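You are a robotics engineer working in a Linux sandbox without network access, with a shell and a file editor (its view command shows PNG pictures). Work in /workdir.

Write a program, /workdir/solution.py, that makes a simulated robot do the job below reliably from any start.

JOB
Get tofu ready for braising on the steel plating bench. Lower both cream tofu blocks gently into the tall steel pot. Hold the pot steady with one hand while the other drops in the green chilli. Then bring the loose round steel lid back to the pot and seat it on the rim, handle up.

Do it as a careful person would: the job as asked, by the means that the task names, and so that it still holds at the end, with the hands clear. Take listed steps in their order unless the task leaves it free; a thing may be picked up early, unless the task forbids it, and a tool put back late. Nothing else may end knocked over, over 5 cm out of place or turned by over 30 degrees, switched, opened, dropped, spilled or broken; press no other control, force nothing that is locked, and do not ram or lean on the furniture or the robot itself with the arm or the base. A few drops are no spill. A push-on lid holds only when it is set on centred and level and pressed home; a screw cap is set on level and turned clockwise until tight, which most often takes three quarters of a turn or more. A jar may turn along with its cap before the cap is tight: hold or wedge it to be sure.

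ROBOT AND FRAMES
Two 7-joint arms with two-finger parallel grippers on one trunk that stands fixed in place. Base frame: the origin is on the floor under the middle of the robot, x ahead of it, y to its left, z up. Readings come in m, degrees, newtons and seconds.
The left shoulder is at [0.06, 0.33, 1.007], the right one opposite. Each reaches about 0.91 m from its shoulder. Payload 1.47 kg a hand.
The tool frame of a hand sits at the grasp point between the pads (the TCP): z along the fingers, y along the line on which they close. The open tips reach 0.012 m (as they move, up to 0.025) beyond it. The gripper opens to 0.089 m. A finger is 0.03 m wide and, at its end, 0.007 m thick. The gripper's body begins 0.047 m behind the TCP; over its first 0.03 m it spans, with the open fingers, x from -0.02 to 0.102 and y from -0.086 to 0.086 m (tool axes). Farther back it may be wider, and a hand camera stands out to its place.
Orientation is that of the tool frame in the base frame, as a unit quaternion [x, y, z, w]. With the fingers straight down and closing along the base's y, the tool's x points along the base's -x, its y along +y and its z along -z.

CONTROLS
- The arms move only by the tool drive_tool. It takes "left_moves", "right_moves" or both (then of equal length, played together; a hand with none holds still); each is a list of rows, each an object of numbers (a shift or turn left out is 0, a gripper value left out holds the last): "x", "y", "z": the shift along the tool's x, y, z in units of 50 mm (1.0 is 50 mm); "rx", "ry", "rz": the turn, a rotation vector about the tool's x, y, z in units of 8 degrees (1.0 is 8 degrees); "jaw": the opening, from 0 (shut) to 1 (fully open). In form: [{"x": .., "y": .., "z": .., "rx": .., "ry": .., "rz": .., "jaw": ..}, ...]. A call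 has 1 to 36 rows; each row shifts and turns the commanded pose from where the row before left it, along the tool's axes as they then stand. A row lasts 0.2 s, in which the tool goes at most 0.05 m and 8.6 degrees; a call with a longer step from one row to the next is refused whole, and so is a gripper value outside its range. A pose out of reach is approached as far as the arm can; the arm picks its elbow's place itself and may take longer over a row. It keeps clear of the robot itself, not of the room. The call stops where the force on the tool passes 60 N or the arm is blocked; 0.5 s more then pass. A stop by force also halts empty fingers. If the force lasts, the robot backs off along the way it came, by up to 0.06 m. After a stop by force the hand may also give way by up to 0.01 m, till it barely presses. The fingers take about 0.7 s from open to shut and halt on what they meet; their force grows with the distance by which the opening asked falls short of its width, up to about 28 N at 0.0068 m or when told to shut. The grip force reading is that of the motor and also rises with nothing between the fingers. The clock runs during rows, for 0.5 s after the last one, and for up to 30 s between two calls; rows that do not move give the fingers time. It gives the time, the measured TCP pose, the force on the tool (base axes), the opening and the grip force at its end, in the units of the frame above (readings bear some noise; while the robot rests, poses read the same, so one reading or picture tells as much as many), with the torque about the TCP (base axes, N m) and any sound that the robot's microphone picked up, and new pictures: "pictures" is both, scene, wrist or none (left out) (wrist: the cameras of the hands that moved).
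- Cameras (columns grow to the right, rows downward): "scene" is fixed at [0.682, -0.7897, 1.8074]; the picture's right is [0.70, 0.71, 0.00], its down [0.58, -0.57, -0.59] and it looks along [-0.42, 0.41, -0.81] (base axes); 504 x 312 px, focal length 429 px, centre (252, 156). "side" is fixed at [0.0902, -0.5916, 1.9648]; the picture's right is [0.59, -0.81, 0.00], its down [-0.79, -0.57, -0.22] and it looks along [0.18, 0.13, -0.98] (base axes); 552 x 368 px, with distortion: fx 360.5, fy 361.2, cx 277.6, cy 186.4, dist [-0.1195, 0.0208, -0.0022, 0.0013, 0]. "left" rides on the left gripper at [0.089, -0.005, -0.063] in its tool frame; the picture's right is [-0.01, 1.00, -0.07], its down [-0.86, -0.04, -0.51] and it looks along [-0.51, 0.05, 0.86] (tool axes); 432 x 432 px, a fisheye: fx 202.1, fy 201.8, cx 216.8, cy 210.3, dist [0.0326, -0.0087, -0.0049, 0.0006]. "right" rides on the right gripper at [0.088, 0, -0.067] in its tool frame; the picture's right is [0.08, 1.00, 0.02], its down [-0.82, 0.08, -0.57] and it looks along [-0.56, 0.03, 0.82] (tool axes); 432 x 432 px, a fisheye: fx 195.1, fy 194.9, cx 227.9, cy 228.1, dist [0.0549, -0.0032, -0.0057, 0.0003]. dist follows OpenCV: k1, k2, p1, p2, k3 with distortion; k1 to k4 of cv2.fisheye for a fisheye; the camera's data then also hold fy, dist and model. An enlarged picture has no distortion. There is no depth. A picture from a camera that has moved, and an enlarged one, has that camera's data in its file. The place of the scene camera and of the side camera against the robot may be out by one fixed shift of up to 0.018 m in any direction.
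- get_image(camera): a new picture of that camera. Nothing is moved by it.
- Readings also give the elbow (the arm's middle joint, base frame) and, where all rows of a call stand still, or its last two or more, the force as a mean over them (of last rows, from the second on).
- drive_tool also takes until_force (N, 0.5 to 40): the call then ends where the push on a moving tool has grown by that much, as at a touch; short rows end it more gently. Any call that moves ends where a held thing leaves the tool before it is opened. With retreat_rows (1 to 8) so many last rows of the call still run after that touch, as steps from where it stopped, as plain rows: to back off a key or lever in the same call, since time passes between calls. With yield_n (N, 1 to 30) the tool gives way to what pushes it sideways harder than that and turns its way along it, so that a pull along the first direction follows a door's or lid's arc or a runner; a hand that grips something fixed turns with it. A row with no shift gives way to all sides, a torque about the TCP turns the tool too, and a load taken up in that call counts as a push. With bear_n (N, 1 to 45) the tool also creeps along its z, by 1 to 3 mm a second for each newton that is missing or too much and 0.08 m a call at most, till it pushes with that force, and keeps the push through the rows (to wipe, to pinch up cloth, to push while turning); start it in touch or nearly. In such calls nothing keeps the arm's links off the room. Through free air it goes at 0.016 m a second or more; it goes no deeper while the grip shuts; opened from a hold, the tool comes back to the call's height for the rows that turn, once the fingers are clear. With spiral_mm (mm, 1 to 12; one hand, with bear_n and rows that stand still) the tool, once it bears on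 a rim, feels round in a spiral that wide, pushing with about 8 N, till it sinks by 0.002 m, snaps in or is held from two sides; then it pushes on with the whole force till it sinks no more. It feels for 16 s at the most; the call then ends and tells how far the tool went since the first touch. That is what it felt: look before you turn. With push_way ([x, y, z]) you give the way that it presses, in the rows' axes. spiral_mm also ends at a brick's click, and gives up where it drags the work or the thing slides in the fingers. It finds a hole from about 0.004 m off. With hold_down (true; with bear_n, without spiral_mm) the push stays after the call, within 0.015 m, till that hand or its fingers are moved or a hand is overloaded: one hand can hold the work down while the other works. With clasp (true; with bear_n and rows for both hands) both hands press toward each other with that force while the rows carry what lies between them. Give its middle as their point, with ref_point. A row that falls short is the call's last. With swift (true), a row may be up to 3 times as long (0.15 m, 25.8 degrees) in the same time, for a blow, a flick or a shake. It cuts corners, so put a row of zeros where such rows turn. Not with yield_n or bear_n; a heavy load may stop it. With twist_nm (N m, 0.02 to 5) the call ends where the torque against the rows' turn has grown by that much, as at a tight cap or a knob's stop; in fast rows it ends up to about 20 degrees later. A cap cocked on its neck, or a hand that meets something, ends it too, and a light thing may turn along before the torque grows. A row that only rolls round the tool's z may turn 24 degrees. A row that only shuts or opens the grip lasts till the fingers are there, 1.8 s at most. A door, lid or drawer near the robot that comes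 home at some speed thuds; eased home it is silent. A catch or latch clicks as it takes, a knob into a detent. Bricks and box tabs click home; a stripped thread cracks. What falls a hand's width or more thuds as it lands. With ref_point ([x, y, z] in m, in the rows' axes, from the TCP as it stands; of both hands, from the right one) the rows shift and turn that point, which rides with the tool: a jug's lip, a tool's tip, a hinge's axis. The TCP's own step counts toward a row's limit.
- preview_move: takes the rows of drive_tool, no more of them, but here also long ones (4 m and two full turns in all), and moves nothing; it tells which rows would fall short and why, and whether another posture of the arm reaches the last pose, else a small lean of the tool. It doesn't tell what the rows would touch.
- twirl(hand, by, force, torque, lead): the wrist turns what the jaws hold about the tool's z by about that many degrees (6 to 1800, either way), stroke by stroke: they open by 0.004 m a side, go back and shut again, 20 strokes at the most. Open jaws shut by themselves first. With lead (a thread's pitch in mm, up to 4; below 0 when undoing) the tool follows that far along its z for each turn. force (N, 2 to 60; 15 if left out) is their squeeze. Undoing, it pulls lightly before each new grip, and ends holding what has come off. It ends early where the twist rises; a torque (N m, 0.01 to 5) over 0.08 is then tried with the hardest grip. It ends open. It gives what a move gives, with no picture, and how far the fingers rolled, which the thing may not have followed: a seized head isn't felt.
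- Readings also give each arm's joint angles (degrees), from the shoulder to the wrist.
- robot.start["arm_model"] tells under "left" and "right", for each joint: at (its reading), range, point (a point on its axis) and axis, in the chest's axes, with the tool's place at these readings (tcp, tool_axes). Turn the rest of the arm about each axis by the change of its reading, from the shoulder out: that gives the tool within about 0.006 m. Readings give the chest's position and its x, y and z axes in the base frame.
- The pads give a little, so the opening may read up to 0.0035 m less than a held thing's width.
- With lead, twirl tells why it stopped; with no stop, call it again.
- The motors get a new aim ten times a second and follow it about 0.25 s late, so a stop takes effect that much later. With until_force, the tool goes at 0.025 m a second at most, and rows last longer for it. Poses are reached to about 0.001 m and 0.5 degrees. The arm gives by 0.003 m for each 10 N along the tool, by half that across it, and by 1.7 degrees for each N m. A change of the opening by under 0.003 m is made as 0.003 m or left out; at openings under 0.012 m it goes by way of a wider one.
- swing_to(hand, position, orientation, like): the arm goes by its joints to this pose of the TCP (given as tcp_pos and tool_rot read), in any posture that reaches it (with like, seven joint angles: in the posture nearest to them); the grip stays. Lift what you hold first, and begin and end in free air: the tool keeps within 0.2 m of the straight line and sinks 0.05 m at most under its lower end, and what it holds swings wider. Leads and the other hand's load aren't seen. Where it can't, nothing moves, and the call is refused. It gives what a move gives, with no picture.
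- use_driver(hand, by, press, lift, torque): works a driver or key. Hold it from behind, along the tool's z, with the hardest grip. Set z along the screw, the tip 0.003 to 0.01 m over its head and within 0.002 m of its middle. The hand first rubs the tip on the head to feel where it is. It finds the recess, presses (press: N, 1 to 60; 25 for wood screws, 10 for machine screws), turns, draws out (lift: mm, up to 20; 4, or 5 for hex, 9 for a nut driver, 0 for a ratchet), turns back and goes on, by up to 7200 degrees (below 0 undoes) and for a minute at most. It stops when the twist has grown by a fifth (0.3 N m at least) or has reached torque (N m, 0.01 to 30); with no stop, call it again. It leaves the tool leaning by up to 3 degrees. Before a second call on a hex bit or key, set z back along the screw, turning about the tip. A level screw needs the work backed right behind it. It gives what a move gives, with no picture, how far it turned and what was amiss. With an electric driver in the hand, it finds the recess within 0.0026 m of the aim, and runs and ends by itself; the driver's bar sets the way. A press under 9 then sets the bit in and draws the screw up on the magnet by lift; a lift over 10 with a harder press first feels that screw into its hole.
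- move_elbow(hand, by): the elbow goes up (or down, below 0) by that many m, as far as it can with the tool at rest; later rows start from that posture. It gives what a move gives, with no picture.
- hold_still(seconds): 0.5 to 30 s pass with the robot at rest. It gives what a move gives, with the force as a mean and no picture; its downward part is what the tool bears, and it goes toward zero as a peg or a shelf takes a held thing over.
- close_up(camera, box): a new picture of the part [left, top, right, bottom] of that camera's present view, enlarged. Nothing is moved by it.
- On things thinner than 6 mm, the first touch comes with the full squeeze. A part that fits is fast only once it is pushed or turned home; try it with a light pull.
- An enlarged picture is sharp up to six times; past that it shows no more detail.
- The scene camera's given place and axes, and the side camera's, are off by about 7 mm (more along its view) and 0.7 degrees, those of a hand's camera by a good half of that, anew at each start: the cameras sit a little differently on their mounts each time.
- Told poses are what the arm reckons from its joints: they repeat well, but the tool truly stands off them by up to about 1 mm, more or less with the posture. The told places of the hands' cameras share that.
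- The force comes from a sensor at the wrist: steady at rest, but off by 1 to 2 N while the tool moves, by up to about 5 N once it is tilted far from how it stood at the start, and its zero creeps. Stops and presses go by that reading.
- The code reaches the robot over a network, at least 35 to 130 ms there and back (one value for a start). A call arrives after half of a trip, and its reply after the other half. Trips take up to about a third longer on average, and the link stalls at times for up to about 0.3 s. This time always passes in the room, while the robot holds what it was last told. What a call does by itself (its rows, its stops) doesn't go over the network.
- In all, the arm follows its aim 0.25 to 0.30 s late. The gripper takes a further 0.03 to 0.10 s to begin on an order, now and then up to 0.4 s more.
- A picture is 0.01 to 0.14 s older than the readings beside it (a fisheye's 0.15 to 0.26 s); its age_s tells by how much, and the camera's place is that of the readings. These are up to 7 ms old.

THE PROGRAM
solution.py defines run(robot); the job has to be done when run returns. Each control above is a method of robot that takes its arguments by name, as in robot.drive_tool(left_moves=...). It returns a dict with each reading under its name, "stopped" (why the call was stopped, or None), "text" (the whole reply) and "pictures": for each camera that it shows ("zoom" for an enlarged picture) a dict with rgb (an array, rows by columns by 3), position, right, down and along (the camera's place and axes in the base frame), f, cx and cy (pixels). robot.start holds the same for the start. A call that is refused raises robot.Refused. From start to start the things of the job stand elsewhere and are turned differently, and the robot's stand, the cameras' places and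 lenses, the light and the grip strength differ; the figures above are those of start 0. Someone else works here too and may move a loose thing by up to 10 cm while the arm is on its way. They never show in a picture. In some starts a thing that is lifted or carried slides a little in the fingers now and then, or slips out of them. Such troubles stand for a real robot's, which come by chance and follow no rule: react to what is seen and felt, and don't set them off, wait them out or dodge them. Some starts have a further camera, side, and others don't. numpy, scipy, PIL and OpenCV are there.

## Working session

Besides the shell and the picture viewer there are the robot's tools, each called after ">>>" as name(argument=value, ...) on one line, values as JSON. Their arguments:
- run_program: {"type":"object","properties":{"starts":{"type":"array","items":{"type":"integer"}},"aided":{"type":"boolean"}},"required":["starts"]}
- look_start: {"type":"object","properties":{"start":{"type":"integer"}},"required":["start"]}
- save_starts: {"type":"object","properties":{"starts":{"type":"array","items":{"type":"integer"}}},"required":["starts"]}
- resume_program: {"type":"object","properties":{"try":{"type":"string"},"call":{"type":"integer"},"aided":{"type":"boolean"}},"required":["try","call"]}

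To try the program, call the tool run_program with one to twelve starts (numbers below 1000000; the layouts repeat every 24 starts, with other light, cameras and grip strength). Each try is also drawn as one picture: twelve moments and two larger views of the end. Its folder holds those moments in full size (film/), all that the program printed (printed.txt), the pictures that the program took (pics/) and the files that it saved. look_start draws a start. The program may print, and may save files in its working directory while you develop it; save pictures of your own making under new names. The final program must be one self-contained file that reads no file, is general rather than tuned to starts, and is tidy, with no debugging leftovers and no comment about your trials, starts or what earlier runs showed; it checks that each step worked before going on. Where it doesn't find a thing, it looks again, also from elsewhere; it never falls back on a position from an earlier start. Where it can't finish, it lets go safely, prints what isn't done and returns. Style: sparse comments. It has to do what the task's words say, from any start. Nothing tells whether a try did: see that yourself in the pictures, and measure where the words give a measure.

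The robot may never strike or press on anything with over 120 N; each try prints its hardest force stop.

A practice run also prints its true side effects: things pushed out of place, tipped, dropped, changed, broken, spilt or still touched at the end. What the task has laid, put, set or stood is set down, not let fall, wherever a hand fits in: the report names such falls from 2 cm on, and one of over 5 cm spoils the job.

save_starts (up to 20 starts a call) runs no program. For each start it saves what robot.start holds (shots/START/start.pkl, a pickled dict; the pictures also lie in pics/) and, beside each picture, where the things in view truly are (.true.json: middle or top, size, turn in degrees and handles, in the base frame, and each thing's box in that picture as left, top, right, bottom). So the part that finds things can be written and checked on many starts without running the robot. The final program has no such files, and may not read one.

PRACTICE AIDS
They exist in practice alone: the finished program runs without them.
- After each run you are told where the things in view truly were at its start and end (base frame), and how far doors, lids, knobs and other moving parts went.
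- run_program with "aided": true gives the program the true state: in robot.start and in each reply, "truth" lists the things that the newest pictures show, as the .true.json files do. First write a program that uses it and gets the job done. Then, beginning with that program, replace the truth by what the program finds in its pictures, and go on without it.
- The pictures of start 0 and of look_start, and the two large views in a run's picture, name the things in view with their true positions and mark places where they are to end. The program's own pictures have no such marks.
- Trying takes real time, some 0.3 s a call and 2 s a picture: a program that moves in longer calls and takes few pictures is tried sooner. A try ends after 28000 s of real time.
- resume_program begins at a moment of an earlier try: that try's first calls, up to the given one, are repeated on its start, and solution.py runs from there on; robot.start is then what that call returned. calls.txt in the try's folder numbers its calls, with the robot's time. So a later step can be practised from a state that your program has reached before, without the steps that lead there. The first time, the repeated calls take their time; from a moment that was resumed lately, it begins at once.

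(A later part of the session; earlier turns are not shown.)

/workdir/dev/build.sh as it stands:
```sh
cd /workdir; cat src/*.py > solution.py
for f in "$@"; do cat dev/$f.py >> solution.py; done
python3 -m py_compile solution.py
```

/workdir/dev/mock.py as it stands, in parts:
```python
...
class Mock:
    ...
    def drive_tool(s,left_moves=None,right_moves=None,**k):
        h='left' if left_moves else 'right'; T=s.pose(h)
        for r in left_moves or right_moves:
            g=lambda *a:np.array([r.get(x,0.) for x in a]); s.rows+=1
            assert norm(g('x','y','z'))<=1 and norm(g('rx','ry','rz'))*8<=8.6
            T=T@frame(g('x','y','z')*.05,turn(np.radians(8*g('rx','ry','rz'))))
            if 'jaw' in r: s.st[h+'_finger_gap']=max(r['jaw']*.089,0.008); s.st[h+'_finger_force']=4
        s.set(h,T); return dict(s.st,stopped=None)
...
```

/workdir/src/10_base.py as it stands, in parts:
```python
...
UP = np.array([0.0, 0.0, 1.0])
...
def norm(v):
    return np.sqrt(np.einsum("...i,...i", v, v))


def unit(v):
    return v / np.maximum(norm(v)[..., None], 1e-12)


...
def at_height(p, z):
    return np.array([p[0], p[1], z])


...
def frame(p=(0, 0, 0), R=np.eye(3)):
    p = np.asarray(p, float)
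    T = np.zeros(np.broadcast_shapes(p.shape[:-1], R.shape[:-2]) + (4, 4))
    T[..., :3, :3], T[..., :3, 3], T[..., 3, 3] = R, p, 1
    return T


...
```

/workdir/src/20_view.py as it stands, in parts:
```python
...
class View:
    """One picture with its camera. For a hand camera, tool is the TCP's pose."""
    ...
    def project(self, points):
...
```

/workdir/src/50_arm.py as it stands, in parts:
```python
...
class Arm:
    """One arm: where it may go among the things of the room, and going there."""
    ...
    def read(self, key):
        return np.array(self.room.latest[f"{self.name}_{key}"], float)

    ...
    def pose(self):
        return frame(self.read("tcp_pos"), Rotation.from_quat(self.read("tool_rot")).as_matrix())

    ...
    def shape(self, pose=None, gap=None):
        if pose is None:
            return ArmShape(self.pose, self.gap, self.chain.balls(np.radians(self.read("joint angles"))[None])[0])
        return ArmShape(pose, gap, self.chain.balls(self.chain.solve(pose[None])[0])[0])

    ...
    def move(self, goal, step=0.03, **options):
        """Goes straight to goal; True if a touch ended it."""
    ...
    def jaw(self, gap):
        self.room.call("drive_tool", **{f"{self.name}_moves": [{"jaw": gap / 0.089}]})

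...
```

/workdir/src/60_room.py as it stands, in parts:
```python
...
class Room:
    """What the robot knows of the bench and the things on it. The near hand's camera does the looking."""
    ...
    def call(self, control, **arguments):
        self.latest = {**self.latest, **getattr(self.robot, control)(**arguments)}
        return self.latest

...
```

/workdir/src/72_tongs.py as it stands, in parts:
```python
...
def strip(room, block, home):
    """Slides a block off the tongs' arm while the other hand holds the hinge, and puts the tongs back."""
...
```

>>> run_program(starts=[17,1,8,14], aided=true)

```text
start 17: the program ran to its end; ended at 144 s after 69 calls; force stops 0; side effects: none; picture: runs/021_start17/film.png
truly, at the start (base frame, m): tofu block middle [0.521, -0.342, 0.841]; soup pot middle [0.424, -0.532, 0.916], turned 113.0 degrees; tofu block middle [0.615, -0.251, 0.841]; chilli middle [0.301, -0.364, 0.836], turned 3.0 degrees; pot lid middle [0.115, -0.644, 0.846], turned 74.0 degrees
truly, at the end (base frame, m): tofu block middle [0.521, -0.342, 0.841]; soup pot middle [0.424, -0.532, 0.916], turned 113.0 degrees; tofu block middle [0.615, -0.251, 0.841]; chilli middle [0.301, -0.364, 0.836], turned 3.0 degrees; pot lid middle [0.115, -0.644, 0.846], turned 74.0 degrees; rice cooker lid latch middle [-0.192, -1.05, 0.866], turned to -0.0 degrees (shut 0.0, open 20.0); rice cooker lid middle [-0.038, -1.215, 0.881], turned to -0.0 degrees (shut 0.0, open 88.0); steamed bun middle [0.147, -0.954, 0.845]; steamed bun middle [0.17, -0.88, 0.845]
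truly, parts that move: induction plate heat dial turns from 210 (shut) to 0 (open) degrees: 210 at the start, 210 to 210 on the way, 210 at the end; rice cooker lid latch turns from 0 (shut) to 20 (open) degrees: -0 at the start, -0 to -0 on the way, -0 at the end; rice cooker lid turns from 0 (shut) to 88 (open) degrees: -0 at the start, -0 to -0 on the way, -0 at the end; rice cook key slides from 0 (shut) to 4 (open) mm: -0 at the start, -0 to -0 on the way, -0 at the end
trouble: the tofu block is nowhere to be seen
<run_path>.Lost: the tofu block is nowhere to be seen

start 1: the program ran to its end; ended at 139 s after 62 calls; force stops 0; side effects: none; picture: runs/021_start1/film.png
truly, at the start (base frame, m): tofu block middle [0.534, -0.345, 0.827]; soup pot middle [0.403, -0.518, 0.902], turned 144.0 degrees; tofu block middle [0.629, -0.252, 0.827]; chilli middle [0.536, -0.165, 0.822], turned -124.0 degrees; pot lid middle [0.159, -0.637, 0.832], turned 115.0 degrees
truly, at the end (base frame, m): tofu block middle [0.507, -0.316, 0.846]; soup pot middle [0.403, -0.518, 0.902], turned 144.0 degrees; tofu block middle [0.629, -0.252, 0.827]; chilli middle [0.536, -0.165, 0.822], turned -124.0 degrees; pot lid middle [0.159, -0.637, 0.832], turned 115.0 degrees; induction plate heat dial middle [0.652, -0.466, 0.849], turned to 210.0 degrees (shut 210.0, open 0.0); tongs middle [0.705, -0.294, 0.827], turned -173.0 degrees; side plate middle [0.527, -0.257, 0.658], turned -160.0 degrees; side plate middle [0.527, -0.258, 0.647], turned 117.0 degrees; side plate middle [0.527, -0.258, 0.636], turned 105.0 degrees; side plate middle [0.528, -0.258, 0.625], turned -138.0 degrees; side plate middle [0.527, -0.258, 0.614], turned -111.0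 degrees; side plate middle [0.527, -0.258, 0.603], turned 27.0 degrees; rice bowl middle [0.364, -0.346, 0.624], turned 55.0 degrees; side plate middle [0.526, -0.258, 0.592], turned 68.0 degrees; rice bowl middle [0.364, -0.346, 0.61], turned -63.0 degrees
truly, parts that move: induction plate heat dial turns from 210 (shut) to 0 (open) degrees: 210 at the start, 210 to 210 on the way, 210 at the end
trouble: the right hand lost what it held
<run_path>.Dropped: the right hand lost what it held

start 8: the program ran to its end; ended at 176 s after 53 calls; force stops 0; side effects: none; picture: runs/021_start8/film.png
truly, at the start (base frame, m): tofu block middle [0.547, -0.304, 0.835]; soup pot middle [0.452, -0.454, 0.91], turned 123.0 degrees; tofu block middle [0.632, -0.207, 0.836]; chilli middle [0.573, -0.16, 0.83], turned 24.0 degrees; pot lid middle [0.146, -0.641, 0.84], turned -106.0 degrees
truly, at the end (base frame, m): tofu block middle [0.547, -0.304, 0.835]; soup pot middle [0.373, -0.432, 0.91], turned 123.0 degrees; tofu block middle [0.632, -0.207, 0.836]; chilli middle [0.573, -0.16, 0.83], turned 24.0 degrees; pot lid middle [0.146, -0.641, 0.84], turned -106.0 degrees; takeaway tray middle [0.357, -0.707, 0.844], turned -117.0 degrees; takeaway tray middle [0.357, -0.707, 0.838], turned -117.0 degrees; steamed bun middle [0.247, -0.872, 0.84]; steamed bun middle [0.303, -0.921, 0.84]; bun tray middle [0.252, -0.923, 0.83], turned 139.0 degrees; fried spring roll middle [0.51, -0.832, 0.835], turned 136.0 degrees; fried spring roll middle [0.488, -0.857, 0.835], turned 139.0 degrees; steamed bun middle [0.23, -0.947, 0.84]; fried spring roll middle [0.467, -0.882, 0.835], turned 142.0 degrees; fried roll tray middle [0.488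, -0.857, 0.83], turned 139.0 degrees; dinner plate middle [0.218, -0.666, 0.644], turned -30.0 degrees
truly, parts that move: induction plate heat dial turns from 210 (shut) to 0 (open) degrees: 210 at the start, 210 to 210 on the way, 210 at the end
<run_path>.Trouble: a tofu block is nowhere to be seen

start 14: the program ran to its end; ended at 288 s after 137 calls; force stops 0; side effects: tongs was pushed out of place; tongs is still touched; tongs/arm is still touched; tofu is still touched; picture: runs/021_start14/film.png
truly, at the start (base frame, m): tofu block middle [0.565, -0.299, 0.827]; soup pot middle [0.385, -0.393, 0.902], turned -111.0 degrees; tofu block middle [0.648, -0.2, 0.829]; chilli middle [0.588, -0.092, 0.822], turned -142.0 degrees; pot lid middle [0.12, -0.682, 0.832], turned 57.0 degrees
truly, at the end (base frame, m): tofu block middle [0.391, -0.358, 0.853]; soup pot middle [0.385, -0.393, 0.902], turned -111.0 degrees; tofu block middle [0.574, -0.322, 0.827]; chilli middle [0.588, -0.092, 0.822], turned -142.0 degrees; pot lid middle [0.12, -0.682, 0.832], turned 57.0 degrees; tongs middle [0.642, -0.148, 0.885], turned -88.0 degrees; induction plate heat dial middle [0.692, -0.41, 0.849], turned to 210.0 degrees (shut 210.0, open 0.0); side plate middle [0.735, 0.069, 0.848], turned 169.0 degrees; side plate middle [0.735, 0.069, 0.837], turned -49.0 degrees; side plate middle [0.736, 0.069, 0.826], turned 164.0 degrees; rice bowl middle [0.405, -0.341, 0.624], turned 88.0 degrees; rice bowl middle [0.405, -0.341, 0.61], turned -30.0 degrees; rice bowl middle [0.406, -0.34, 0.596], turned -53.0 degrees; induction plate middle [0.877, -0.466, 0.845], turned -131.0 degrees; rice bowl middle [0.405, -0.34, 0.582], turned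 -1.0 degrees; sizzle board middle [0.724, -0.013, 0.61], turned -117.0 degrees
truly, parts that move: induction plate heat dial turns from 210 (shut) to 0 (open) degrees: 210 at the start, 210 to 210 on the way, 210 at the end
trouble: the right arm fell short
<run_path>.Trouble: the right arm fell short
```

```bash
cd /workdir && cut -c1-230 runs/021_start14/log.txt | grep -v "truth\|snap" | tail -n 75
```

```text
71 169s rearrange/pick/travel r[0.5864, -0.3585, 0.9025] F[2.9, -0.1, -2.7] g62.1/0.1 q[-21, 21, 40, 115, -68, 74, 129] 
   fit tofu block [ 0.5897 -0.3736  0.8122] y104 h30 =1.19 d [-0.   0.5  0. ] s1.000
75 171s rearrange/pick/move r[0.5859, -0.3595, 0.8777] F[3.1, 0.0, -2.7] g62.1/0.0 q[-21, 25, 41, 115, -71, 74, 133] 
76 174s rearrange/pick/feel/move r[0.586, -0.3587, 0.8419] F[3.0, 0.1, -2.8] g62.1/0.0 q[-19, 29, 38, 115, -75, 73, 137] 
77 175s rearrange/pick/jaw r[0.5859, -0.3588, 0.842] F[2.9, 0.1, -1.5] g45.3/3.5 q[-19, 29, 38, 115, -75, 73, 137] 
78 176s rearrange/lift/move r[0.5856, -0.3596, 0.8868] F[3.0, -0.2, -4.1] g45.3/2.6 q[-21, 23, 40, 115, -70, 73, 131] 
79 180s rearrange/set_down/travel r[0.5655, -0.3386, 0.9023] F[-0.6, -0.8, 1.1] g45.3/2.9 q[-70, 34, 63, 110, 9, 59, 75] 
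80 181s rearrange/set_down/move r[0.5638, -0.3383, 0.8812] F[-0.7, -0.7, 1.0] g45.3/2.6 q[-69, 36, 62, 112, 8, 57, 73] 
81 183s rearrange/set_down/feel/move r[0.5651, -0.3396, 0.8629] F[-0.7, -0.6, 2.4] g45.3/3.3 q[-68, 38, 59, 112, 8, 55, 72] TOUCH
82 184s rearrange/set_down/let_go/jaw r[0.5652, -0.3397, 0.8629] F[-0.7, -0.6, 2.2] g62.1/0.0 q[-68, 38, 59, 112, 8, 55, 72] 
83 185s rearrange/set_down/let_go/move r[0.5648, -0.339, 0.9231] F[-0.6, -0.9, 2.1] g62.3/0.0 q[-71, 32, 63, 109, 12, 62, 74] 
84 188s locate/look/unwind r[0.5642, -0.3393, 1.1722] F[-0.7, -0.9, 2.2] g62.1/0.0 q[-70, 26, 71, 76, 15, 95, 91] 
85 191s locate/look/unwind/swing r[0.5643, -0.256, 1.1725] F[1.3, 0.0, -0.9] g62.3/0.0 q[16, 14, -1, 65, -14, 104, 101] 
86 193s locate/look/travel r[0.5637, -0.2566, 1.0465] F[1.1, 0.0, -1.0] g62.1/0.1 q[15, 8, -1, 93, -14, 81, 106] 
   find tofu block [ 0.5653 -0.324   0.8122] y0 h68 =1.15 | [ 0.6482 -0.2002  0.8122] y141 h30 =0.93
   find tongs [ 0.8723 -0.1089  0.8122] y213 =1.27
   skewer [-0.0771  1.      0.27  ]
90 202s lower/pick/travel r[0.5549, -0.3239, 0.9441] F[0.9, -0.1, -0.7] g43.9/0.1 q[9, 0, -8, 124, 0, 45, 0] 
   fit tofu block [ 0.5652 -0.3235  0.8122] y0 h68 =1.26 d [-0.1  0.5  0. ] s1.000
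94 204s lower/pick/move r[0.5558, -0.3245, 0.9214] F[0.6, 0.3, -0.7] g44.4/0.0 q[9, 1, -8, 126, 0, 42, 0] 
95 206s lower/pick/feel/move r[0.554, -0.3242, 0.8852] F[0.8, 0.2, -0.6] g43.9/0.1 q[9, 4, -8, 129, 0, 36, 0] 
96 208s lower/pick/jaw r[0.554, -0.3241, 0.8853] F[0.7, 0.3, 0.2] g25.5/3.3 q[9, 4, -8, 129, 0, 36, 0] 
97 209s lower/lift/move r[0.5544, -0.3243, 0.9302] F[1.2, 0.5, -1.7] g25.3/3.6 q[9, 0, -8, 125, 0, 43, 0] 
98 214s lower/hover_over_pot/travel r[0.388, -0.3697, 1.0899] F[-0.1, -0.4, -1.0] g25.3/3.5 q[17, -31, -22, 124, -1, 84, -82] 
   find pot [ 0.3844 -0.3904  0.8122] y69 =0.61 | [ 0.4849 -0.4346  0.8122] y141 =0.23
102 216s lower/hover_over_pot/move r[0.3878, -0.3688, 1.09] F[0.2, -0.3, -0.7] g25.3/3.0 q[17, -32, -22, 124, -1, 84, -82] 
103 224s lower/feel/move r[0.3888, -0.3687, 0.9479] F[0.3, -0.5, -0.3] g25.3/3.5 q[16, -29, -26, 145, -3, 60, -85] 
104 228s lower/feel/move r[0.3892, -0.3691, 0.8923] F[0.2, -0.2, 0.6] g25.3/4.0 q[17, -24, -29, 151, -1, 49, -88] TOUCH
105 229s lower/let_go/jaw r[0.3893, -0.3691, 0.8923] F[0.2, -0.2, 0.2] g34.5/0.0 q[17, -24, -29, 151, -1, 49, -88] 
106 231s lower/let_go/move r[0.3889, -0.3687, 1.0518] F[0.3, -0.3, 0.1] g34.5/0.0 q[16, -32, -23, 130, -2, 78, -83] 
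107 234s locate/look/travel r[0.6286, -0.2652, 1.0464] F[0.2, -0.2, 0.5] g34.5/0.0 q[21, 15, -23, 87, 21, 74, -79] 
   find tofu block [ 0.648  -0.1991  0.8122] y140 h30 =1.24 | [ 0.5616 -0.1145  0.8122] y49 h68 =0.47 | [ 0.5882 -0.0825  0.8122] y32 h48 =0.37
   find tongs [ 0.8729 -0.107   0.8122] y213 =1.63
   skewer [ 0.015 -1.     0.208]
   skewer [ 0.015 -1.     0.208]
111 243s strip/pick/travel r[0.7266, -0.1754, 0.901] F[0.7, 0.1, -0.4] g22.3/0.0 q[30, 41, -27, 74, 24, 59, -26] 
   fit tongs [ 0.8765 -0.109   0.8122] y211 =1.15 d [ 3.7 -2.   0. ] s1.000
115 245s strip/pick/move r[0.7274, -0.1743, 0.8781] F[0.4, 0.0, -0.2] g22.3/0.1 q[30, 43, -26, 76, 24, 55, -26] 
116 248s strip/pick/feel/move r[0.7264, -0.175, 0.841] F[0.7, 0.3, 0.0] g22.3/0.0 q[29, 45, -24, 78, 25, 51, -28] 
117 249s strip/pick/jaw r[0.7264, -0.1748, 0.8409] F[1.5, 0.2, 0.0] g3.9/25.7 q[29, 45, -24, 78, 25, 51, -28] 
118 250s strip/lift/move r[0.7266, -0.1749, 0.887] F[0.5, 0.1, -2.5] g3.9/25.9 q[29, 42, -25, 76, 23, 56, -26] 
119 254s strip/travel r[0.6052, -0.1739, 0.9275] F[-0.5, -0.9, -0.3] g3.9/25.8 q[16, 19, -13, 103, 41, 62, -102] 
120 256s strip/move r[0.606, -0.1748, 0.8921] F[-0.5, -0.8, -0.6] g3.9/25.8 q[15, 22, -12, 104, 43, 59, -106] 
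121 264s strip/travel l[0.5751, -0.0191, 0.9409] F[3.2, 2.9, 0.2] g44.9/0.0 q[165, -43, -125, 133, 1, -54, -141] 
122 268s strip/feel/move l[0.6175, -0.0572, 0.9229] F[3.2, 2.8, 0.3] g44.9/0.0 q[173, -51, -129, 120, 2, -50, -145] 
123 269s strip/jaw l[0.6178, -0.0576, 0.9234] F[4.3, 1.4, 1.1] g31.5/24.9 q[173, -51, -129, 120, 2, -50, -145] 
124 270s strip/jaw r[0.6058, -0.1751, 0.8914] F[-0.5, -0.7, 1.9] g8.0/0.0 q[15, 22, -12, 105, 44, 59, -107] 
125 272s strip/move r[0.6042, -0.184, 0.8892] F[-0.6, -0.8, 1.8] g8.0/0.1 q[17, 22, -14, 105, 44, 60, -108] 
126 273s strip/move r[0.6042, -0.1937, 0.8846] F[-0.7, -0.4, 1.6] g8.0/0.0 q[16, 22, -15, 105, 44, 60, -109] 
127 275s strip/move r[0.6041, -0.2031, 0.882] F[-0.6, -0.6, 1.8] g8.0/0.1 q[15, 23, -15, 105, 44, 60, -110] 
128 276s strip/move r[0.6026, -0.2125, 0.8778] F[-0.5, -0.2, 1.9] g8.0/0.1 q[14, 23, -15, 106, 44, 60, -111] 
129 278s strip/move r[0.6026, -0.2158, 0.8775] F[-0.2, 6.7, 5.1] g8.0/0.2 q[14, 23, -15, 106, 44, 61, -112] 
130 280s strip/move r[0.6021, -0.2311, 0.872] F[0.3, 7.4, 5.9] g8.5/2.0 q[12, 23, -15, 106, 45, 61, -114] 
131 281s strip/move r[0.6013, -0.2409, 0.8683] F[-0.8, 7.7, 7.2] g8.5/1.2 q[12, 23, -15, 106, 44, 61, -115] 
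132 283s strip/move r[0.6, -0.2481, 0.8658] F[-0.6, 9.9, 10.0] g8.5/0.9 q[11, 24, -15, 106, 44, 61, -115] 
133 285s strip/move r[0.6004, -0.2571, 0.8633] F[-1.2, 13.9, 15.1] g9.2/3.2 q[10, 24, -15, 106, 44, 62, -117] 
134 286s strip/move r[0.6001, -0.2663, 0.8591] F[0.4, 16.7, 18.3] g9.7/4.6 q[9, 24, -16, 106, 44, 62, -118] 
135 288s strip/move r[0.5963, -0.2934, 0.8477] F[-0.2, 0.9, 9.6] g9.7/4.4 q[8, 25, -17, 107, 43, 62, -119] 
Traceback (most recent call last):
  File "solution.py", line 1582, in run
    _run(robot)
    ~~~~^^^^^^^
  File "solution.py", line 1538, in run
    tofu_into_pot(room)
    ~~~~~~~~~~~~~^^^^^^
  File "solution.py", line 1519, in tofu_into_pot
    strip(room, block, home)
    ~~~~~^^^^^^^^^^^^^^^^^^^
  File "solution.py", line 1616, in strip
    t = near.move(hold + (end - hold) * i / n, 0.003, until_force=40)
  File "solution.py", line 924, in move
    raise Trouble(f"the {self.name} arm fell short")
<run_path>.Trouble: the right arm fell short

cpu 77.536710124
```

```bash
cd /workdir && cut -c1-200 runs/021_start17/log.txt | grep -v "truth" | tail -n 62
```

```text
   find tofu block [ 0.6158 -0.2517  0.8243] y137 h30 =1.30 | [ 0.521  -0.3426  0.8243] y135 h30 =1.20 | [ 0.4447 -0.3972  0.8243] y25 h68 =0.33
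   find tofu block [ 0.6158 -0.2517  0.8243] y137 h30 =1.01 | [ 0.5209 -0.3426  0.8243] y134 h30 =0.96 | [-0.0241 -0.9194  0.8243] y39 h48 =0.50
30 81s take_stock/seek/look/travel r[-0.0671, -0.8628, 1.0591] F[0.3, 0.3, -0.1] g88.8/0.1 q[-76, 7, -34, 97, 17, 68, -62] 
   snap 7 take_stock/seek/look
   find tofu block [-0.1215 -1.0021  0.8243] y46 h48 =0.94 | [ 0.044  -0.8953  0.8243] y44 h48 =0.53 | [-0.093  -0.8766  0.8243] y134 h30 =0.51
   find chilli [ 0.3026 -0.3642  0.8243] y3 =1.55 | [ 0.2331 -1.0028  0.8243] y223 =0.90 | [ 0.3678 -0.8302  0.8243] y42 =0.83
34 92s take_stock/seek/look/travel r[0.294, -0.2967, 1.0593] F[-0.2, 0.1, -0.3] g88.8/0.1 q[-40, -65, 35, 139, 18, 92, 63] 
   snap 8 take_stock/seek/look
   find chilli [ 0.2999 -0.3643  0.8243] y3 =1.89 | [ 0.2032 -0.3524  0.8243] y89 =0.80 | [ 0.3606 -0.2618  0.8243] y40 =0.52
   find lid [ 0.1136 -0.645   0.8243] y74 =0.44 | [0.7607 0.0604 0.8243] y6 =0.39 | [1.0128 0.0337 0.8243] y-3 =0.30
38 100s take_stock/seek/look/travel r[0.0576, -0.6056, 1.0582] F[0.3, 0.3, 0.0] g88.8/0.2 q[-44, -62, -33, 141, -22, 82, -29] 
   snap 9 take_stock/seek/look
   find lid [ 0.1145 -0.6444  0.8243] y75 =0.84 | [ 0.0349 -0.6477  0.8243] y60 =0.16 | [ 0.0507 -0.5523  0.8243] y31 =0.04
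   mount [-4.23 -2.83  4.56  0.21 -0.37  0.06]
42 109s take_stock/touch_bench/travel r[0.256, -0.5954, 0.8997] F[0.0, -0.1, 0.0] g20.0/0.0 q[-54, -22, 1, 150, 0, 51, 66] 
43 110s take_stock/touch_bench/move r[0.256, -0.5947, 0.864] F[0.2, 0.0, -0.1] g20.0/0.2 q[-54, -18, 1, 153, 0, 44, 66] 
44 112s take_stock/touch_bench/feel/move r[0.2569, -0.5951, 0.8508] F[0.1, -0.1, 0.1] g20.0/0.1 q[-54, -16, 1, 154, 0, 41, 66] TOUCH
45 113s take_stock/touch_bench/feel/move r[0.2568, -0.595, 0.8508] F[0.4, 0.0, 0.3] g20.0/0.0 q[-54, -16, 1, 154, 0, 41, 66] TOUCH
46 114s take_stock/touch_bench/feel/move r[0.2569, -0.5952, 0.8508] F[0.0, -0.1, 0.5] g20.0/0.0 q[-54, -16, 1, 154, 0, 41, 66] TOUCH
47 115s take_stock/touch_bench/feel/move r[0.2568, -0.5951, 0.8508] F[0.2, -0.1, 0.5] g20.0/0.1 q[-54, -16, 1, 154, 0, 41, 66] TOUCH
48 116s take_stock/touch_bench/feel/move r[0.2568, -0.5951, 0.8508] F[0.0, -0.1, 0.0] g20.0/0.0 q[-54, -16, 1, 154, 0, 41, 66] TOUCH
49 117s take_stock/touch_bench/move r[0.2555, -0.5941, 0.9001] F[0.1, 0.2, 0.1] g20.0/0.0 q[-54, -22, 0, 151, 0, 51, 66] 
   fit pot [ 0.4234 -0.5317  0.8258] y113 =0.73 d [-0.3 -1.2  0. ] s1.007
   fit pot [ 0.4234 -0.5309  0.8258] y113 =0.74 d [-0.3 -0.4  0. ] s1.000
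   fit lid [ 0.1143 -0.6444  0.8258] y75 =0.84 d [-0.2  0.1  0. ] s0.993
   fit lid [ 0.1144 -0.6439  0.8258] y75 =0.83 d [-0.1  0.5  0. ] s1.000
   fit chilli [ 0.3005 -0.364   0.8258] y3 =1.92 d [0.6 0.3 0. ] s0.948
   fit tongs [ 0.8198 -0.1829  0.8258] y212 =1.26 d [-2.1 -2.7  0. ] s0.995
   fit tongs [ 0.8201 -0.182   0.8258] y212 =1.26 d [-1.8 -1.8  0. ] s1.000
   fit tofu block [ 0.6146 -0.2517  0.8258] y137 h30 =1.32 d [-1.2  0.   0. ] s1.011
   fit tofu block [ 0.615  -0.2519  0.8258] y138 h30 =1.30 d [-0.9 -0.2  0. ] s1.000
   fit tofu block [-0.1211 -1.0014  0.8258] y47 h48 =0.94 d [0.4 0.7 0. ] s0.988
   fit tofu block [-0.1213 -1.0015  0.8258] y46 h48 =0.94 d [0.2 0.6 0. ] s1.000
50 123s locate/look/travel r[-0.0877, -0.9421, 1.0582] F[-0.3, 0.0, -0.4] g20.0/0.0 q[-82, 20, -24, 82, 4, 64, 14] 
   snap 10 locate/look
   find tofu block [-0.1912 -0.914   0.8258] y44 h48 =0.58 | [-0.1269 -1.0121  0.8258] y31 h48 =0.50 | [-0.2284 -0.9597  0.8258] y44 h68 =0.46
54 128s locate/look/travel r[-0.1318, -0.9596, 1.1666] F[0.0, 0.4, -0.1] g20.0/0.1 q[-100, 19, -17, 69, 26, 68, -44] 
   snap 11 locate/look
   find tofu block [-0.1337 -1.0138  0.8258] y37 h68 =0.60 | [ 0.1215 -0.9551  0.8258] y97 h68 =0.52 | [-0.2149 -1.1555  0.8258] y71 h48 =0.49
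58 133s locate/look/travel r[-0.0909, -0.9704, 1.1646] F[-0.2, -0.4, -0.2] g20.0/0.1 q[-75, 21, -30, 69, -5, 66, 34] 
   snap 12 locate/look
   find tofu block [-0.1054 -1.0408  0.8258] y20 h48 =0.56 | [-0.2896 -1.3241  0.8258] y132 h48 =0.50 | [-0.4731 -1.1748  0.8258] y135 h30 =0.39
62 138s locate/look/travel r[-0.1028, -0.9353, 1.1805] F[-0.2, -0.5, -0.5] g20.0/0.0 q[-91, 26, -23, 52, 11, 87, -4] 
   snap 13 locate/look
   find tofu block [-0.1052 -1.0399  0.8258] y18 h48 =0.48 | [-0.2883 -1.3246  0.8258] y134 h48 =0.42 | [ 0.1201 -0.9505  0.8258] y172 h68 =0.39
66 143s locate/look/travel r[-0.1326, -0.9594, 1.1649] F[0.2, 0.0, -0.5] g20.0/0.1 q[-100, 20, -17, 68, 26, 69, -44] 
   snap 14 locate/look
   find tofu block [-0.106  -1.0406  0.8258] y20 h48 =0.61 | [ 0.1427 -0.9509  0.8258] y166 h30 =0.50 | [ 0.1653 -0.8776  0.8258] y2 h30 =0.50
Traceback (most recent call last):
  File "solution.py", line 1582, in run
    _run(robot)
    ~~~~^^^^^^^
  File "solution.py", line 1538, in run
    tofu_into_pot(room)
    ~~~~~~~~~~~~~^^^^^^
  File "solution.py", line 1510, in tofu_into_pot
    views = room.locate(block)
  File "solution.py", line 1164, in locate
    raise Lost(f"the {thing.NAME} is nowhere to be seen")
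<run_path>.Lost: the tofu block is nowhere to be seen

cpu 61.83212987
```

View /workdir/runs/021_start14/strip.png

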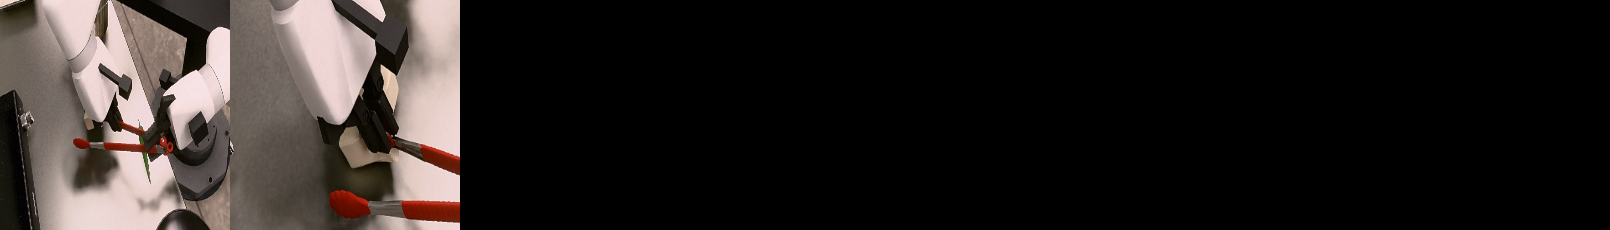

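```bash
cd /workdir && cut -c1-200 runs/021_start1/log.txt | grep -v "truth\|^  File\|^    " | tail -n 14; echo; cut -c1-170 runs/021_start8/log.txt | grep -v "^  File\|^    [a-z~]\|snap" | grep "find\|mount" | head -24; grep truth runs/021_start8/log.txt | grep -o "'pot', [^]]*" | uniq -c; ls runs/021_start14/film
```

```text
   find tongs [ 0.8382 -0.2611  0.8122] y188 =1.25 | [ 0.8894 -0.3026  0.8122] y217 =0.54
   skewer [-0.0135  1.      0.27  ]
54 130s rearrange/pick/travel r[0.5178, -0.3293, 0.9018] F[0.0, -0.5, -0.5] g62.1/0.0 q[-68, -34, 78, 150, -21, 12, 80] 
   snap 11 rearrange/pick
   fit tofu block [ 0.5343 -0.345   0.8122] y135 h30 =1.09 d [0.4 0.5 0. ] s1.000
58 132s rearrange/pick/move r[0.5172, -0.3293, 0.8782] F[0.0, -0.3, 0.3] g62.1/0.1 q[-74, -35, 85, 150, -22, 9, 83] 
59 134s rearrange/pick/feel/move r[0.5174, -0.3289, 0.8426] F[0.2, -0.6, -0.3] g62.1/0.0 q[-83, -38, 95, 151, -21, 3, 86] 
60 135s rearrange/pick/jaw r[0.5172, -0.3287, 0.8429] F[0.1, -0.4, 0.9] g45.6/3.3 q[-83, -39, 95, 151, -21, 2, 87] 
61 137s rearrange/lift/move r[0.5174, -0.3288, 0.8878] F[-0.1, -0.6, -1.1] g44.7/1.7 q[-72, -34, 82, 150, -21, 9, 81] 
62 139s rearrange/set_down/travel r[0.5102, -0.3121, 0.9086] F[0.0, -0.7, -0.2] g44.1/0.0 q[-27, -7, 30, 137, 2, 37, 12] the held thing left the tool
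Traceback (most recent call last):
<run_path>.Dropped: the right hand lost what it held

cpu 58.0780826

   mount [ 2.68  0.39 -0.75 -0.13 -0.16 -0.08]
   find pot [ 0.4509 -0.4509  0.8206] y123 =0.70 | [ 0.5595 -0.3422  0.8206] y170 =0.25
   find tongs [ 0.8999 -0.1607  0.8206] y183 =1.52 | [ 0.6026 -0.1465  0.8206] y351 =0.80
   find tofu block [ 0.5456 -0.3026  0.8206] y139 h30 =1.04 | [ 0.6301 -0.2054  0.8206] y143 h30 =0.85 | [0.3011 0.075  0.8206] y90 h48 =0.52
   find tofu block [ 0.6312 -0.2071  0.8206] y144 h30 =1.31 | [ 0.546  -0.3042  0.8206] y140 h30 =1.29 | [ 0.5424 -0.1753  0.8206] y33 h68 =0.42
   find tofu block [ 0.546  -0.3036  0.8206] y140 h30 =1.07 | [ 0.6312 -0.207   0.8206] y143 h30 =1.01 | [0.3011 0.075  0.8206] y90 h48 =0.52
   find tofu block [0.4226 0.0813 0.8206] y51 h68 =0.48 | [0.2303 0.1503 0.8206] y90 h48 =0.42 | [0.3808 0.0517 0.8206] y54 h68 =0.42
   find tofu block [ 0.546  -0.3036  0.8206] y140 h30 =1.07 | [ 0.6312 -0.207   0.8206] y143 h30 =1.01 | [ 0.2512 -0.8661  0.8206] y63 h30 =0.42
   find tofu block [ 0.2816 -0.7438  0.8206] y65 h48 =0.65 | [ 0.3597 -0.8006  0.8206] y63 h68 =0.65 | [ 0.2822 -0.7721  0.8206] y154 h68 =0.58
   find tofu block [ 0.546  -0.3036  0.8206] y140 h30 =1.07 | [ 0.6312 -0.207   0.8206] y143 h30 =1.01 | [ 0.3122 -0.9149  0.8206] y49 h30 =0.44
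   find tofu block [ 0.355  -0.7855  0.8206] y154 h30 =0.59 | [ 0.3037 -0.9132  0.8206] y34 h68 =0.56 | [ 0.2387 -0.9525  0.8206] y153 h68 =0.54
   find tofu block [ 0.546  -0.3036  0.8206] y140 h30 =1.07 | [ 0.6312 -0.207   0.8206] y143 h30 =1.01 | [ 0.2842 -0.7392  0.8206] y65 h48 =0.50
   find tofu block [ 0.3504 -0.7929  0.8206] y154 h68 =0.55 | [ 0.2821 -0.7409  0.8206] y64 h48 =0.51 | [ 0.2505 -0.851   0.8206] y155 h68 =0.51
   find tofu block [ 0.546  -0.3036  0.8206] y140 h30 =1.07 | [ 0.6312 -0.207   0.8206] y143 h30 =1.01 | [ 0.2835 -0.7399  0.8206] y64 h48 =0.49
   find tofu block [ 0.2837 -0.7427  0.8206] y63 h48 =0.53 | [ 0.2461 -0.8643  0.8206] y50 h30 =0.50 | [ 0.4621 -0.8696  0.8206] y141 h48 =0.48
   find tofu block [ 0.546  -0.3036  0.8206] y140 h30 =1.07 | [ 0.6312 -0.207   0.8206] y143 h30 =1.01 | [ 0.2834 -0.7411  0.8206] y64 h48 =0.51
   find tofu block [ 0.3474 -0.6263  0.8206] y64 h30 =0.53 | [ 0.4221 -0.6443  0.8206] y154 h48 =0.51 | [ 0.2846 -0.7514  0.8206] y64 h30 =0.49
      8 'pot', [0.452, -0.454, 0.91
      5 'pot', [0.373, -0.432, 0.91
00_0s.png
01_19s.png
02_46s.png
03_82s.png
04_102s.png
05_128s.png
06_148s.png
07_180s.png
08_201s.png
09_228s.png
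10_270s.png
11_288s.png
```

```bash
cd /workdir && python3 -c "
import cv2
im=cv2.imread('runs/021_start14/film.png'); print(im.shape)
h,w=im.shape[:2]
cv2.imwrite('v/a.png', im[int(h*0.58):])
"; ls runs/021_start14/ runs/021_start14/pics | head -30
```

```text
(1000, 1280, 3)
runs/021_start14/:
calls.txt
film
film.png
log.txt
pics
printed.txt
rec.pkl
solution.py
strip.png

runs/021_start14/pics:
000_left.json
000_left.png
000_right.json
000_right.png
000_scene.json
000_scene.png
000_side.json
000_side.png
006_right.json
006_right.png
007_zoom.json
007_zoom.png
010_right.json
010_right.png
011_zoom.json
011_zoom.png
015_right.json
015_right.png
```

View /workdir/v/a.png

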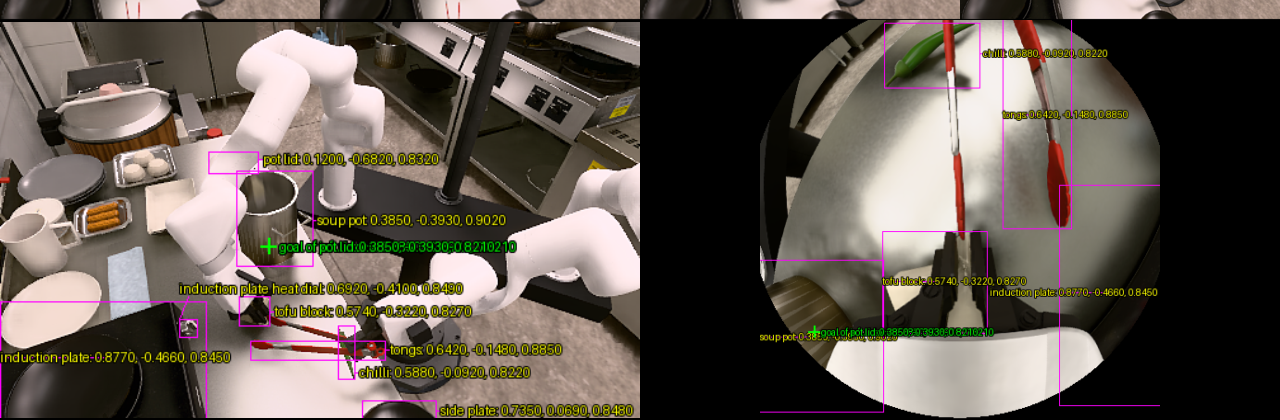

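```bash
cd /workdir && tail -4 runs/021_start14/calls.txt | cut -c1-200; sed -n 77,78p runs/021_start14/calls.txt | cut -c1-200
cat > solution.py <<'E'
import cv2, numpy as np
def run(robot):
    P=[]
    def go(rows,**k):
        r=robot.drive_tool(right_moves=rows,**k); print(np.round(r['right_tcp_pos'],3),r['right_ft_force'],r['right_finger_gap'],r['right_finger_force'],r['left_ft_force'])
    def shot(cam='right',box=[110,130,330,350]):
        P.append(cv2.resize(robot.close_up(camera=cam,box=box)['pictures']['zoom']['rgb'],(260,260)))
    if robot.start['right_finger_gap']>0.03:
        go([{'jaw':0}]); go([{}]*10); shot(); go([{'jaw':0.8}]); go([{'z':-0.5}]*3); shot()
    else:
        go([{'jaw':0.3}]); shot()
        go([{'z':-0.2}]*3); shot()
        go([{'z':-0.3}]*4); shot()
        go([{'x':-0.5,'z':-0.3}]*2); shot()
    cv2.imwrite('strip.png',np.hstack(P)[...,::-1])
E
```

```text
134 282.8 s close_up
135 284.6 s drive_tool
136 286.2 s drive_tool
137 287.9 s drive_tool
77 174.8 s drive_tool
78 176.4 s drive_tool
```

>>> resume_program(try="021_start14", call=137)

```text
start 14: the program ran to its end; ended at 295 s after 8 calls; force stops 0; side effects: tongs was pushed out of place; tongs is still touched; tongs/arm is still touched; picture: runs/022_start14/film.png
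truly, at the start (base frame, m): tofu block middle [0.565, -0.299, 0.827]; soup pot middle [0.385, -0.393, 0.902], turned -111.0 degrees; tofu block middle [0.648, -0.2, 0.829]; chilli middle [0.588, -0.092, 0.822], turned -142.0 degrees; pot lid middle [0.12, -0.682, 0.832], turned 57.0 degrees
truly, at the end (base frame, m): tofu block middle [0.391, -0.358, 0.853]; soup pot middle [0.385, -0.393, 0.902], turned -111.0 degrees; tofu block middle [0.572, -0.331, 0.828]; chilli middle [0.588, -0.092, 0.822], turned -142.0 degrees; pot lid middle [0.12, -0.682, 0.832], turned 57.0 degrees; tongs middle [0.642, -0.149, 0.885], turned -88.0 degrees; induction plate heat dial middle [0.692, -0.41, 0.849], turned to 210.0 degrees (shut 210.0, open 0.0); side plate middle [0.735, 0.069, 0.848], turned 169.0 degrees; side plate middle [0.735, 0.069, 0.837], turned -49.0 degrees; side plate middle [0.736, 0.069, 0.826], turned 164.0 degrees; bench cloth middle [0.639, -0.642, 0.814], its own corners [[0.736, -0.595, 0.813], [0.735, -0.596, 0.815], [0.601, -0.741, 0.815], [0.603, -0.743, 0.813]], 53% lying open; induction plate middle [0.877, -0.466, 0.845], turned -131.0 degrees; sizzle plate middle [0.892, -0.479, 0.896], turned 139.0 degrees; sizzle board middle [0.724, -0.013, 0.61], turned -117.0 degrees; sizzle board middle [0.723, -0.014, 0.586], turned -117.0 degrees; rice bowl middle [0.405, -0.341, 0.624], turned 88.0 degrees
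truly, parts that move: induction plate heat dial turns from 210 (shut) to 0 (open) degrees: 210 at the start, 210 to 210 on the way, 210 at the end
[ 0.597 -0.295  0.851] [-0.6, -0.2, 1.6] 0.0269 0.0 [3.2, 2.9, 0.3]
[ 0.595 -0.309  0.869] [-0.6, -0.6, 1.3] 0.0269 0.0 [3.3, 2.7, 0.4]
[ 0.596 -0.339  0.92 ] [-0.5, -0.5, 1.4] 0.0269 0.0 [3.3, 2.8, 0.4]
[ 0.592 -0.396  0.921] [-0.4, -0.5, 1.3] 0.0269 0.0 [3.5, 2.8, 0.5]
```

>>> resume_program(try="021_start14", call=77)

```text
start 14: the program ran to its end; ended at 183 s after 6 calls; force stops 0; side effects: none; picture: runs/023_start14/film.png
truly, at the start (base frame, m): tofu block middle [0.565, -0.299, 0.827]; soup pot middle [0.385, -0.393, 0.902], turned -111.0 degrees; tofu block middle [0.648, -0.2, 0.829]; chilli middle [0.588, -0.092, 0.822], turned -142.0 degrees; pot lid middle [0.12, -0.682, 0.832], turned 57.0 degrees
truly, at the end (base frame, m): tofu block middle [0.592, -0.376, 0.829]; soup pot middle [0.385, -0.393, 0.902], turned -111.0 degrees; tofu block middle [0.648, -0.2, 0.829]; chilli middle [0.588, -0.092, 0.822], turned -142.0 degrees; pot lid middle [0.12, -0.682, 0.832], turned 57.0 degrees; induction plate heat dial middle [0.692, -0.41, 0.849], turned to 210.0 degrees (shut 210.0, open 0.0); tongs middle [0.763, -0.196, 0.827], turned -147.0 degrees; rice bowl middle [0.405, -0.341, 0.624], turned 88.0 degrees; rice bowl middle [0.405, -0.341, 0.61], turned -30.0 degrees; rice bowl middle [0.406, -0.34, 0.596], turned -53.0 degrees; induction plate middle [0.877, -0.466, 0.845], turned -131.0 degrees; rice bowl middle [0.405, -0.34, 0.582], turned -1.0 degrees; bench cloth middle [0.639, -0.642, 0.814], its own corners [[0.736, -0.595, 0.813], [0.735, -0.596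, 0.815], [0.601, -0.741, 0.815], [0.603, -0.743, 0.813]], 53% lying open; rice bowl middle [0.406, -0.34, 0.568], turned 155.0 degrees; sizzle plate middle [0.892, -0.479, 0.896], turned 139.0 degrees; rice bowl middle [0.405, -0.34, 0.554], turned 115.0 degrees
truly, parts that move: induction plate heat dial turns from 210 (shut) to 0 (open) degrees: 210 at the start, 210 to 210 on the way, 210 at the end
[ 0.586 -0.359  0.846] [2.9, -0.1, 3.7] 0.0269 23.4 [-0.3, 0.0, 0.3]
[ 0.587 -0.359  0.846] [2.8, -0.1, 5.9] 0.0184 24.8 [-0.2, 0.0, 0.1]
[ 0.587 -0.359  0.848] [3.0, 0.0, -2.8] 0.0708 0.0 [-0.2, 0.1, 0.1]
[ 0.571 -0.304  0.89 ] [3.1, -0.1, -3.2] 0.0708 0.1 [-0.1, -0.1, 0.1]
```

```bash
cd /workdir && python3 -c "
import cv2,numpy as np
cv2.imwrite('v/a.png',np.hstack([cv2.imread('runs/022_start14/strip.png'),cv2.imread('runs/023_start14/strip.png')]))"
```

```text
(no output)
```

View /workdir/v/a.png

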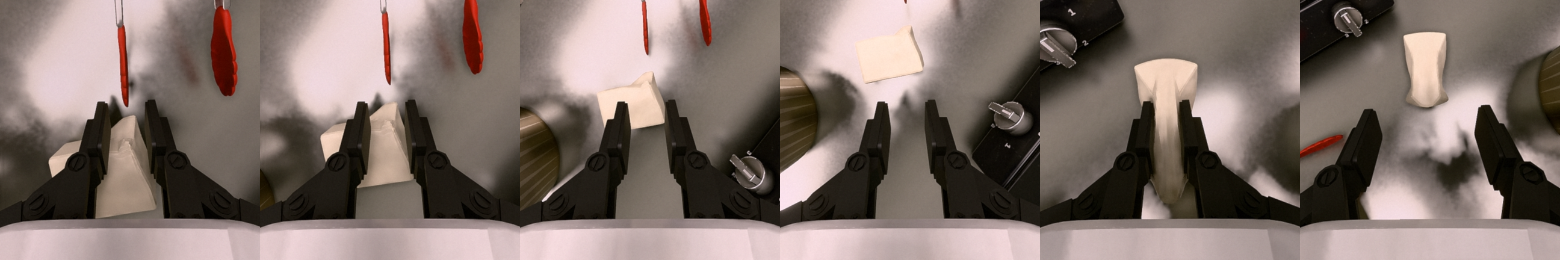

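```bash
cd /workdir
cat > dev/xlib.py <<'E'

def rig(robot):
    room = Room(robot); P = []
    def shot(target, cams=('left',), half=0.065):
        for cam in cams:
            pic = robot.get_image(camera=cam)['pictures'][cam] if cam not in V or cam == 'right' else None
            if pic: V[cam] = View(pic)
            v = V[cam]; c = v.project(target); r = max(v.f[0] * half / norm(target - v.position), 20)
            c = np.clip(c, r, np.array(v.rgb.shape[1::-1]) - r)
            im = robot.close_up(camera=cam, box=[int(c[0] - r), int(c[1] - r), int(c[0] + r), int(c[1] + r)])['pictures']['zoom']['rgb']
            h, w = im.shape[:2]; im = im[:, (w - h) // 2:(w + h) // 2]
            P.append(cv2.resize(im, (200, 200))); cv2.imwrite('strip.png', np.hstack(P)[..., ::-1])
    V = {}
    def both(shift, n=2):
        room.call('drive_tool', **{a.name + '_moves': [dict(zip('xyz', (np.array(shift) @ a.pose[:3, :3] / 0.05 / n).tolist()))] * n for a in (room.near, room.far)})
    return room, room.near, room.far, shot, both
E
cat > dev/xa.py <<'E'

def run(robot):
    if 'arm_model' not in robot.start: Arm.__init__ = lambda s, room, name: vars(s).update(room=room, name=name, held={}, load=None)
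    room, near, far, shot, both = rig(robot)
    along = unit(np.array([0.5963 - 0.6058, -0.2934 + 0.1751, 0.8477 - 0.8914])); up = unit(UP - along * along[2])
    both([0, 0, 0.012])
    c = near.pose[:3, 3] + 0.07 * along - 0.015 * up
    shot(c, ('left', 'scene'))
    near.jaw(0.012)
    near.move(frame(-0.012 * up) @ near.pose)
    near.jaw(0.006); print('gap', near.gap, near.read('finger_force'))
    p0, f0 = near.pose, near.read('ft_force'); F = []
    for d in [0.03] + list(np.arange(0.04, 0.125, 0.007)):
        try: t = near.move(frame(d * along) @ p0, 0.002, until_force=40)
        except Trouble: F.append('T')
        f = near.read('ft_force') - f0
        F.append('%.0f:%.0f,%.0f(%.1f)' % (1000 * (near.pose - p0)[:3, 3] @ along, -f @ along, f @ up, 1000 * near.gap))
        if len(F) in (4, 7, 10): shot(c + 0.01 * along)
    print(' '.join(F))
    near.jaw(0.03)
    near.move(frame([0, -0.08, 0.07]) @ near.pose, 0.01)
    shot(at_height(c + 0.07 * along, 0.83), ('left', 'right'))
    print('done')
E
bash dev/build.sh xlib xa
```

```text
(no output)
```

>>> resume_program(try="021_start14", call=123)

```text
start 14: the program ran to its end; ended at 301 s after 30 calls; force stops 0; side effects: none; picture: runs/024_start14/film.png
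truly, at the start (base frame, m): tofu block middle [0.565, -0.299, 0.827]; soup pot middle [0.385, -0.393, 0.902], turned -111.0 degrees; tofu block middle [0.648, -0.2, 0.829]; chilli middle [0.588, -0.092, 0.822], turned -142.0 degrees; pot lid middle [0.12, -0.682, 0.832], turned 57.0 degrees
truly, at the end (base frame, m): tofu block middle [0.391, -0.358, 0.853]; soup pot middle [0.385, -0.393, 0.902], turned -111.0 degrees; tofu block middle [0.653, -0.195, 0.829]; chilli middle [0.588, -0.092, 0.822], turned -142.0 degrees; pot lid middle [0.12, -0.682, 0.832], turned 57.0 degrees; induction plate heat dial middle [0.692, -0.41, 0.849], turned to 210.0 degrees (shut 210.0, open 0.0); side plate middle [0.735, 0.069, 0.848], turned 169.0 degrees; side plate middle [0.735, 0.069, 0.837], turned -49.0 degrees; side plate middle [0.736, 0.069, 0.826], turned 164.0 degrees; induction plate middle [0.877, -0.466, 0.845], turned -131.0 degrees; sizzle plate middle [0.892, -0.479, 0.896], turned 139.0 degrees; tongs middle [0.769, -0.194, 0.827], turned -149.0 degrees; bench cloth middle [0.639, -0.642, 0.814], its own corners [[0.736, -0.595, 0.813], [0.735, -0.596, 0.815], [0.601, -0.741, 0.815], [0.603, -0.743, 0.813]], 53% lying open; sizzle board middle [0.983, -0.017, 0.92], turned 178.0 degrees; sizzle board middle [0.983, -0.016, 0.896], turned 177.0 degrees; sizzle board middle [0.983, -0.018, 0.872], turned 177.0 degrees
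truly, parts that move: induction plate heat dial turns from 210 (shut) to 0 (open) degrees: 210 at the start, 210 to 210 on the way, 210 at the end
gap 0.006 0.1
30:0,-0(6.0) 40:0,-0(6.0) 47:-0,0(6.0) 54:-0,-0(6.0) 61:-0,-0(6.0) 68:0,-0(6.0) 75:-0,-0(6.0) 82:0,-0(6.0) 90:0,-0(6.0) 95:-0,-0(6.0) 103:0,-0(6.0) 110:-0,-0(6.0) 117:-0,-0(6.0) 124:-0,-0(6.0)
done
```

```bash
cd /workdir && ls runs/024_start14 runs/024_start14/film; head -3 runs/024_start14/calls.txt; sed -n 115,126p runs/024_start14/calls.txt; sed -n 115,124p runs/021_start14/calls.txt; python3 -c "
import cv2,numpy as np,glob
a=cv2.imread(sorted(glob.glob('runs/024_start14/film/*'))[0]); b=cv2.imread('runs/024_start14/strip.png')[:,:400]
a=cv2.resize(a,(int(a.shape[1]*300/a.shape[0]),300)); b=cv2.resize(b,(600,300))
cv2.imwrite('v/a.png',np.hstack([a,b]))"
```

```text
runs/024_start14:
calls.txt
film
film.png
pics
printed.txt
solution.py
strip.png

runs/024_start14/film:
00_174s.png
01_184s.png
02_194s.png
03_206s.png
04_224s.png
05_243s.png
06_243s.png
07_263s.png
08_270s.png
09_285s.png
10_301s.png
11_301s.png
1 13.6 s swing_to
2 18.6 s swing_to
3 19.8 s hold_still
115 245.6 s drive_tool
116 248.1 s drive_tool
117 250.2 s drive_tool
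118 251.6 s drive_tool
119 253.2 s drive_tool
120 255.1 s drive_tool
121 262.9 s drive_tool
122 266.5 s drive_tool
123 268.6 s drive_tool
124 269.6 s drive_tool
125 269.7 s get_image
126 269.9 s close_up
115 245.1 s drive_tool
116 247.5 s drive_tool
117 248.6 s drive_tool
118 250.0 s drive_tool
119 254.3 s drive_tool
120 256.2 s drive_tool
121 264.0 s drive_tool
122 267.6 s drive_tool
123 268.9 s drive_tool
124 269.0 s close_up
```

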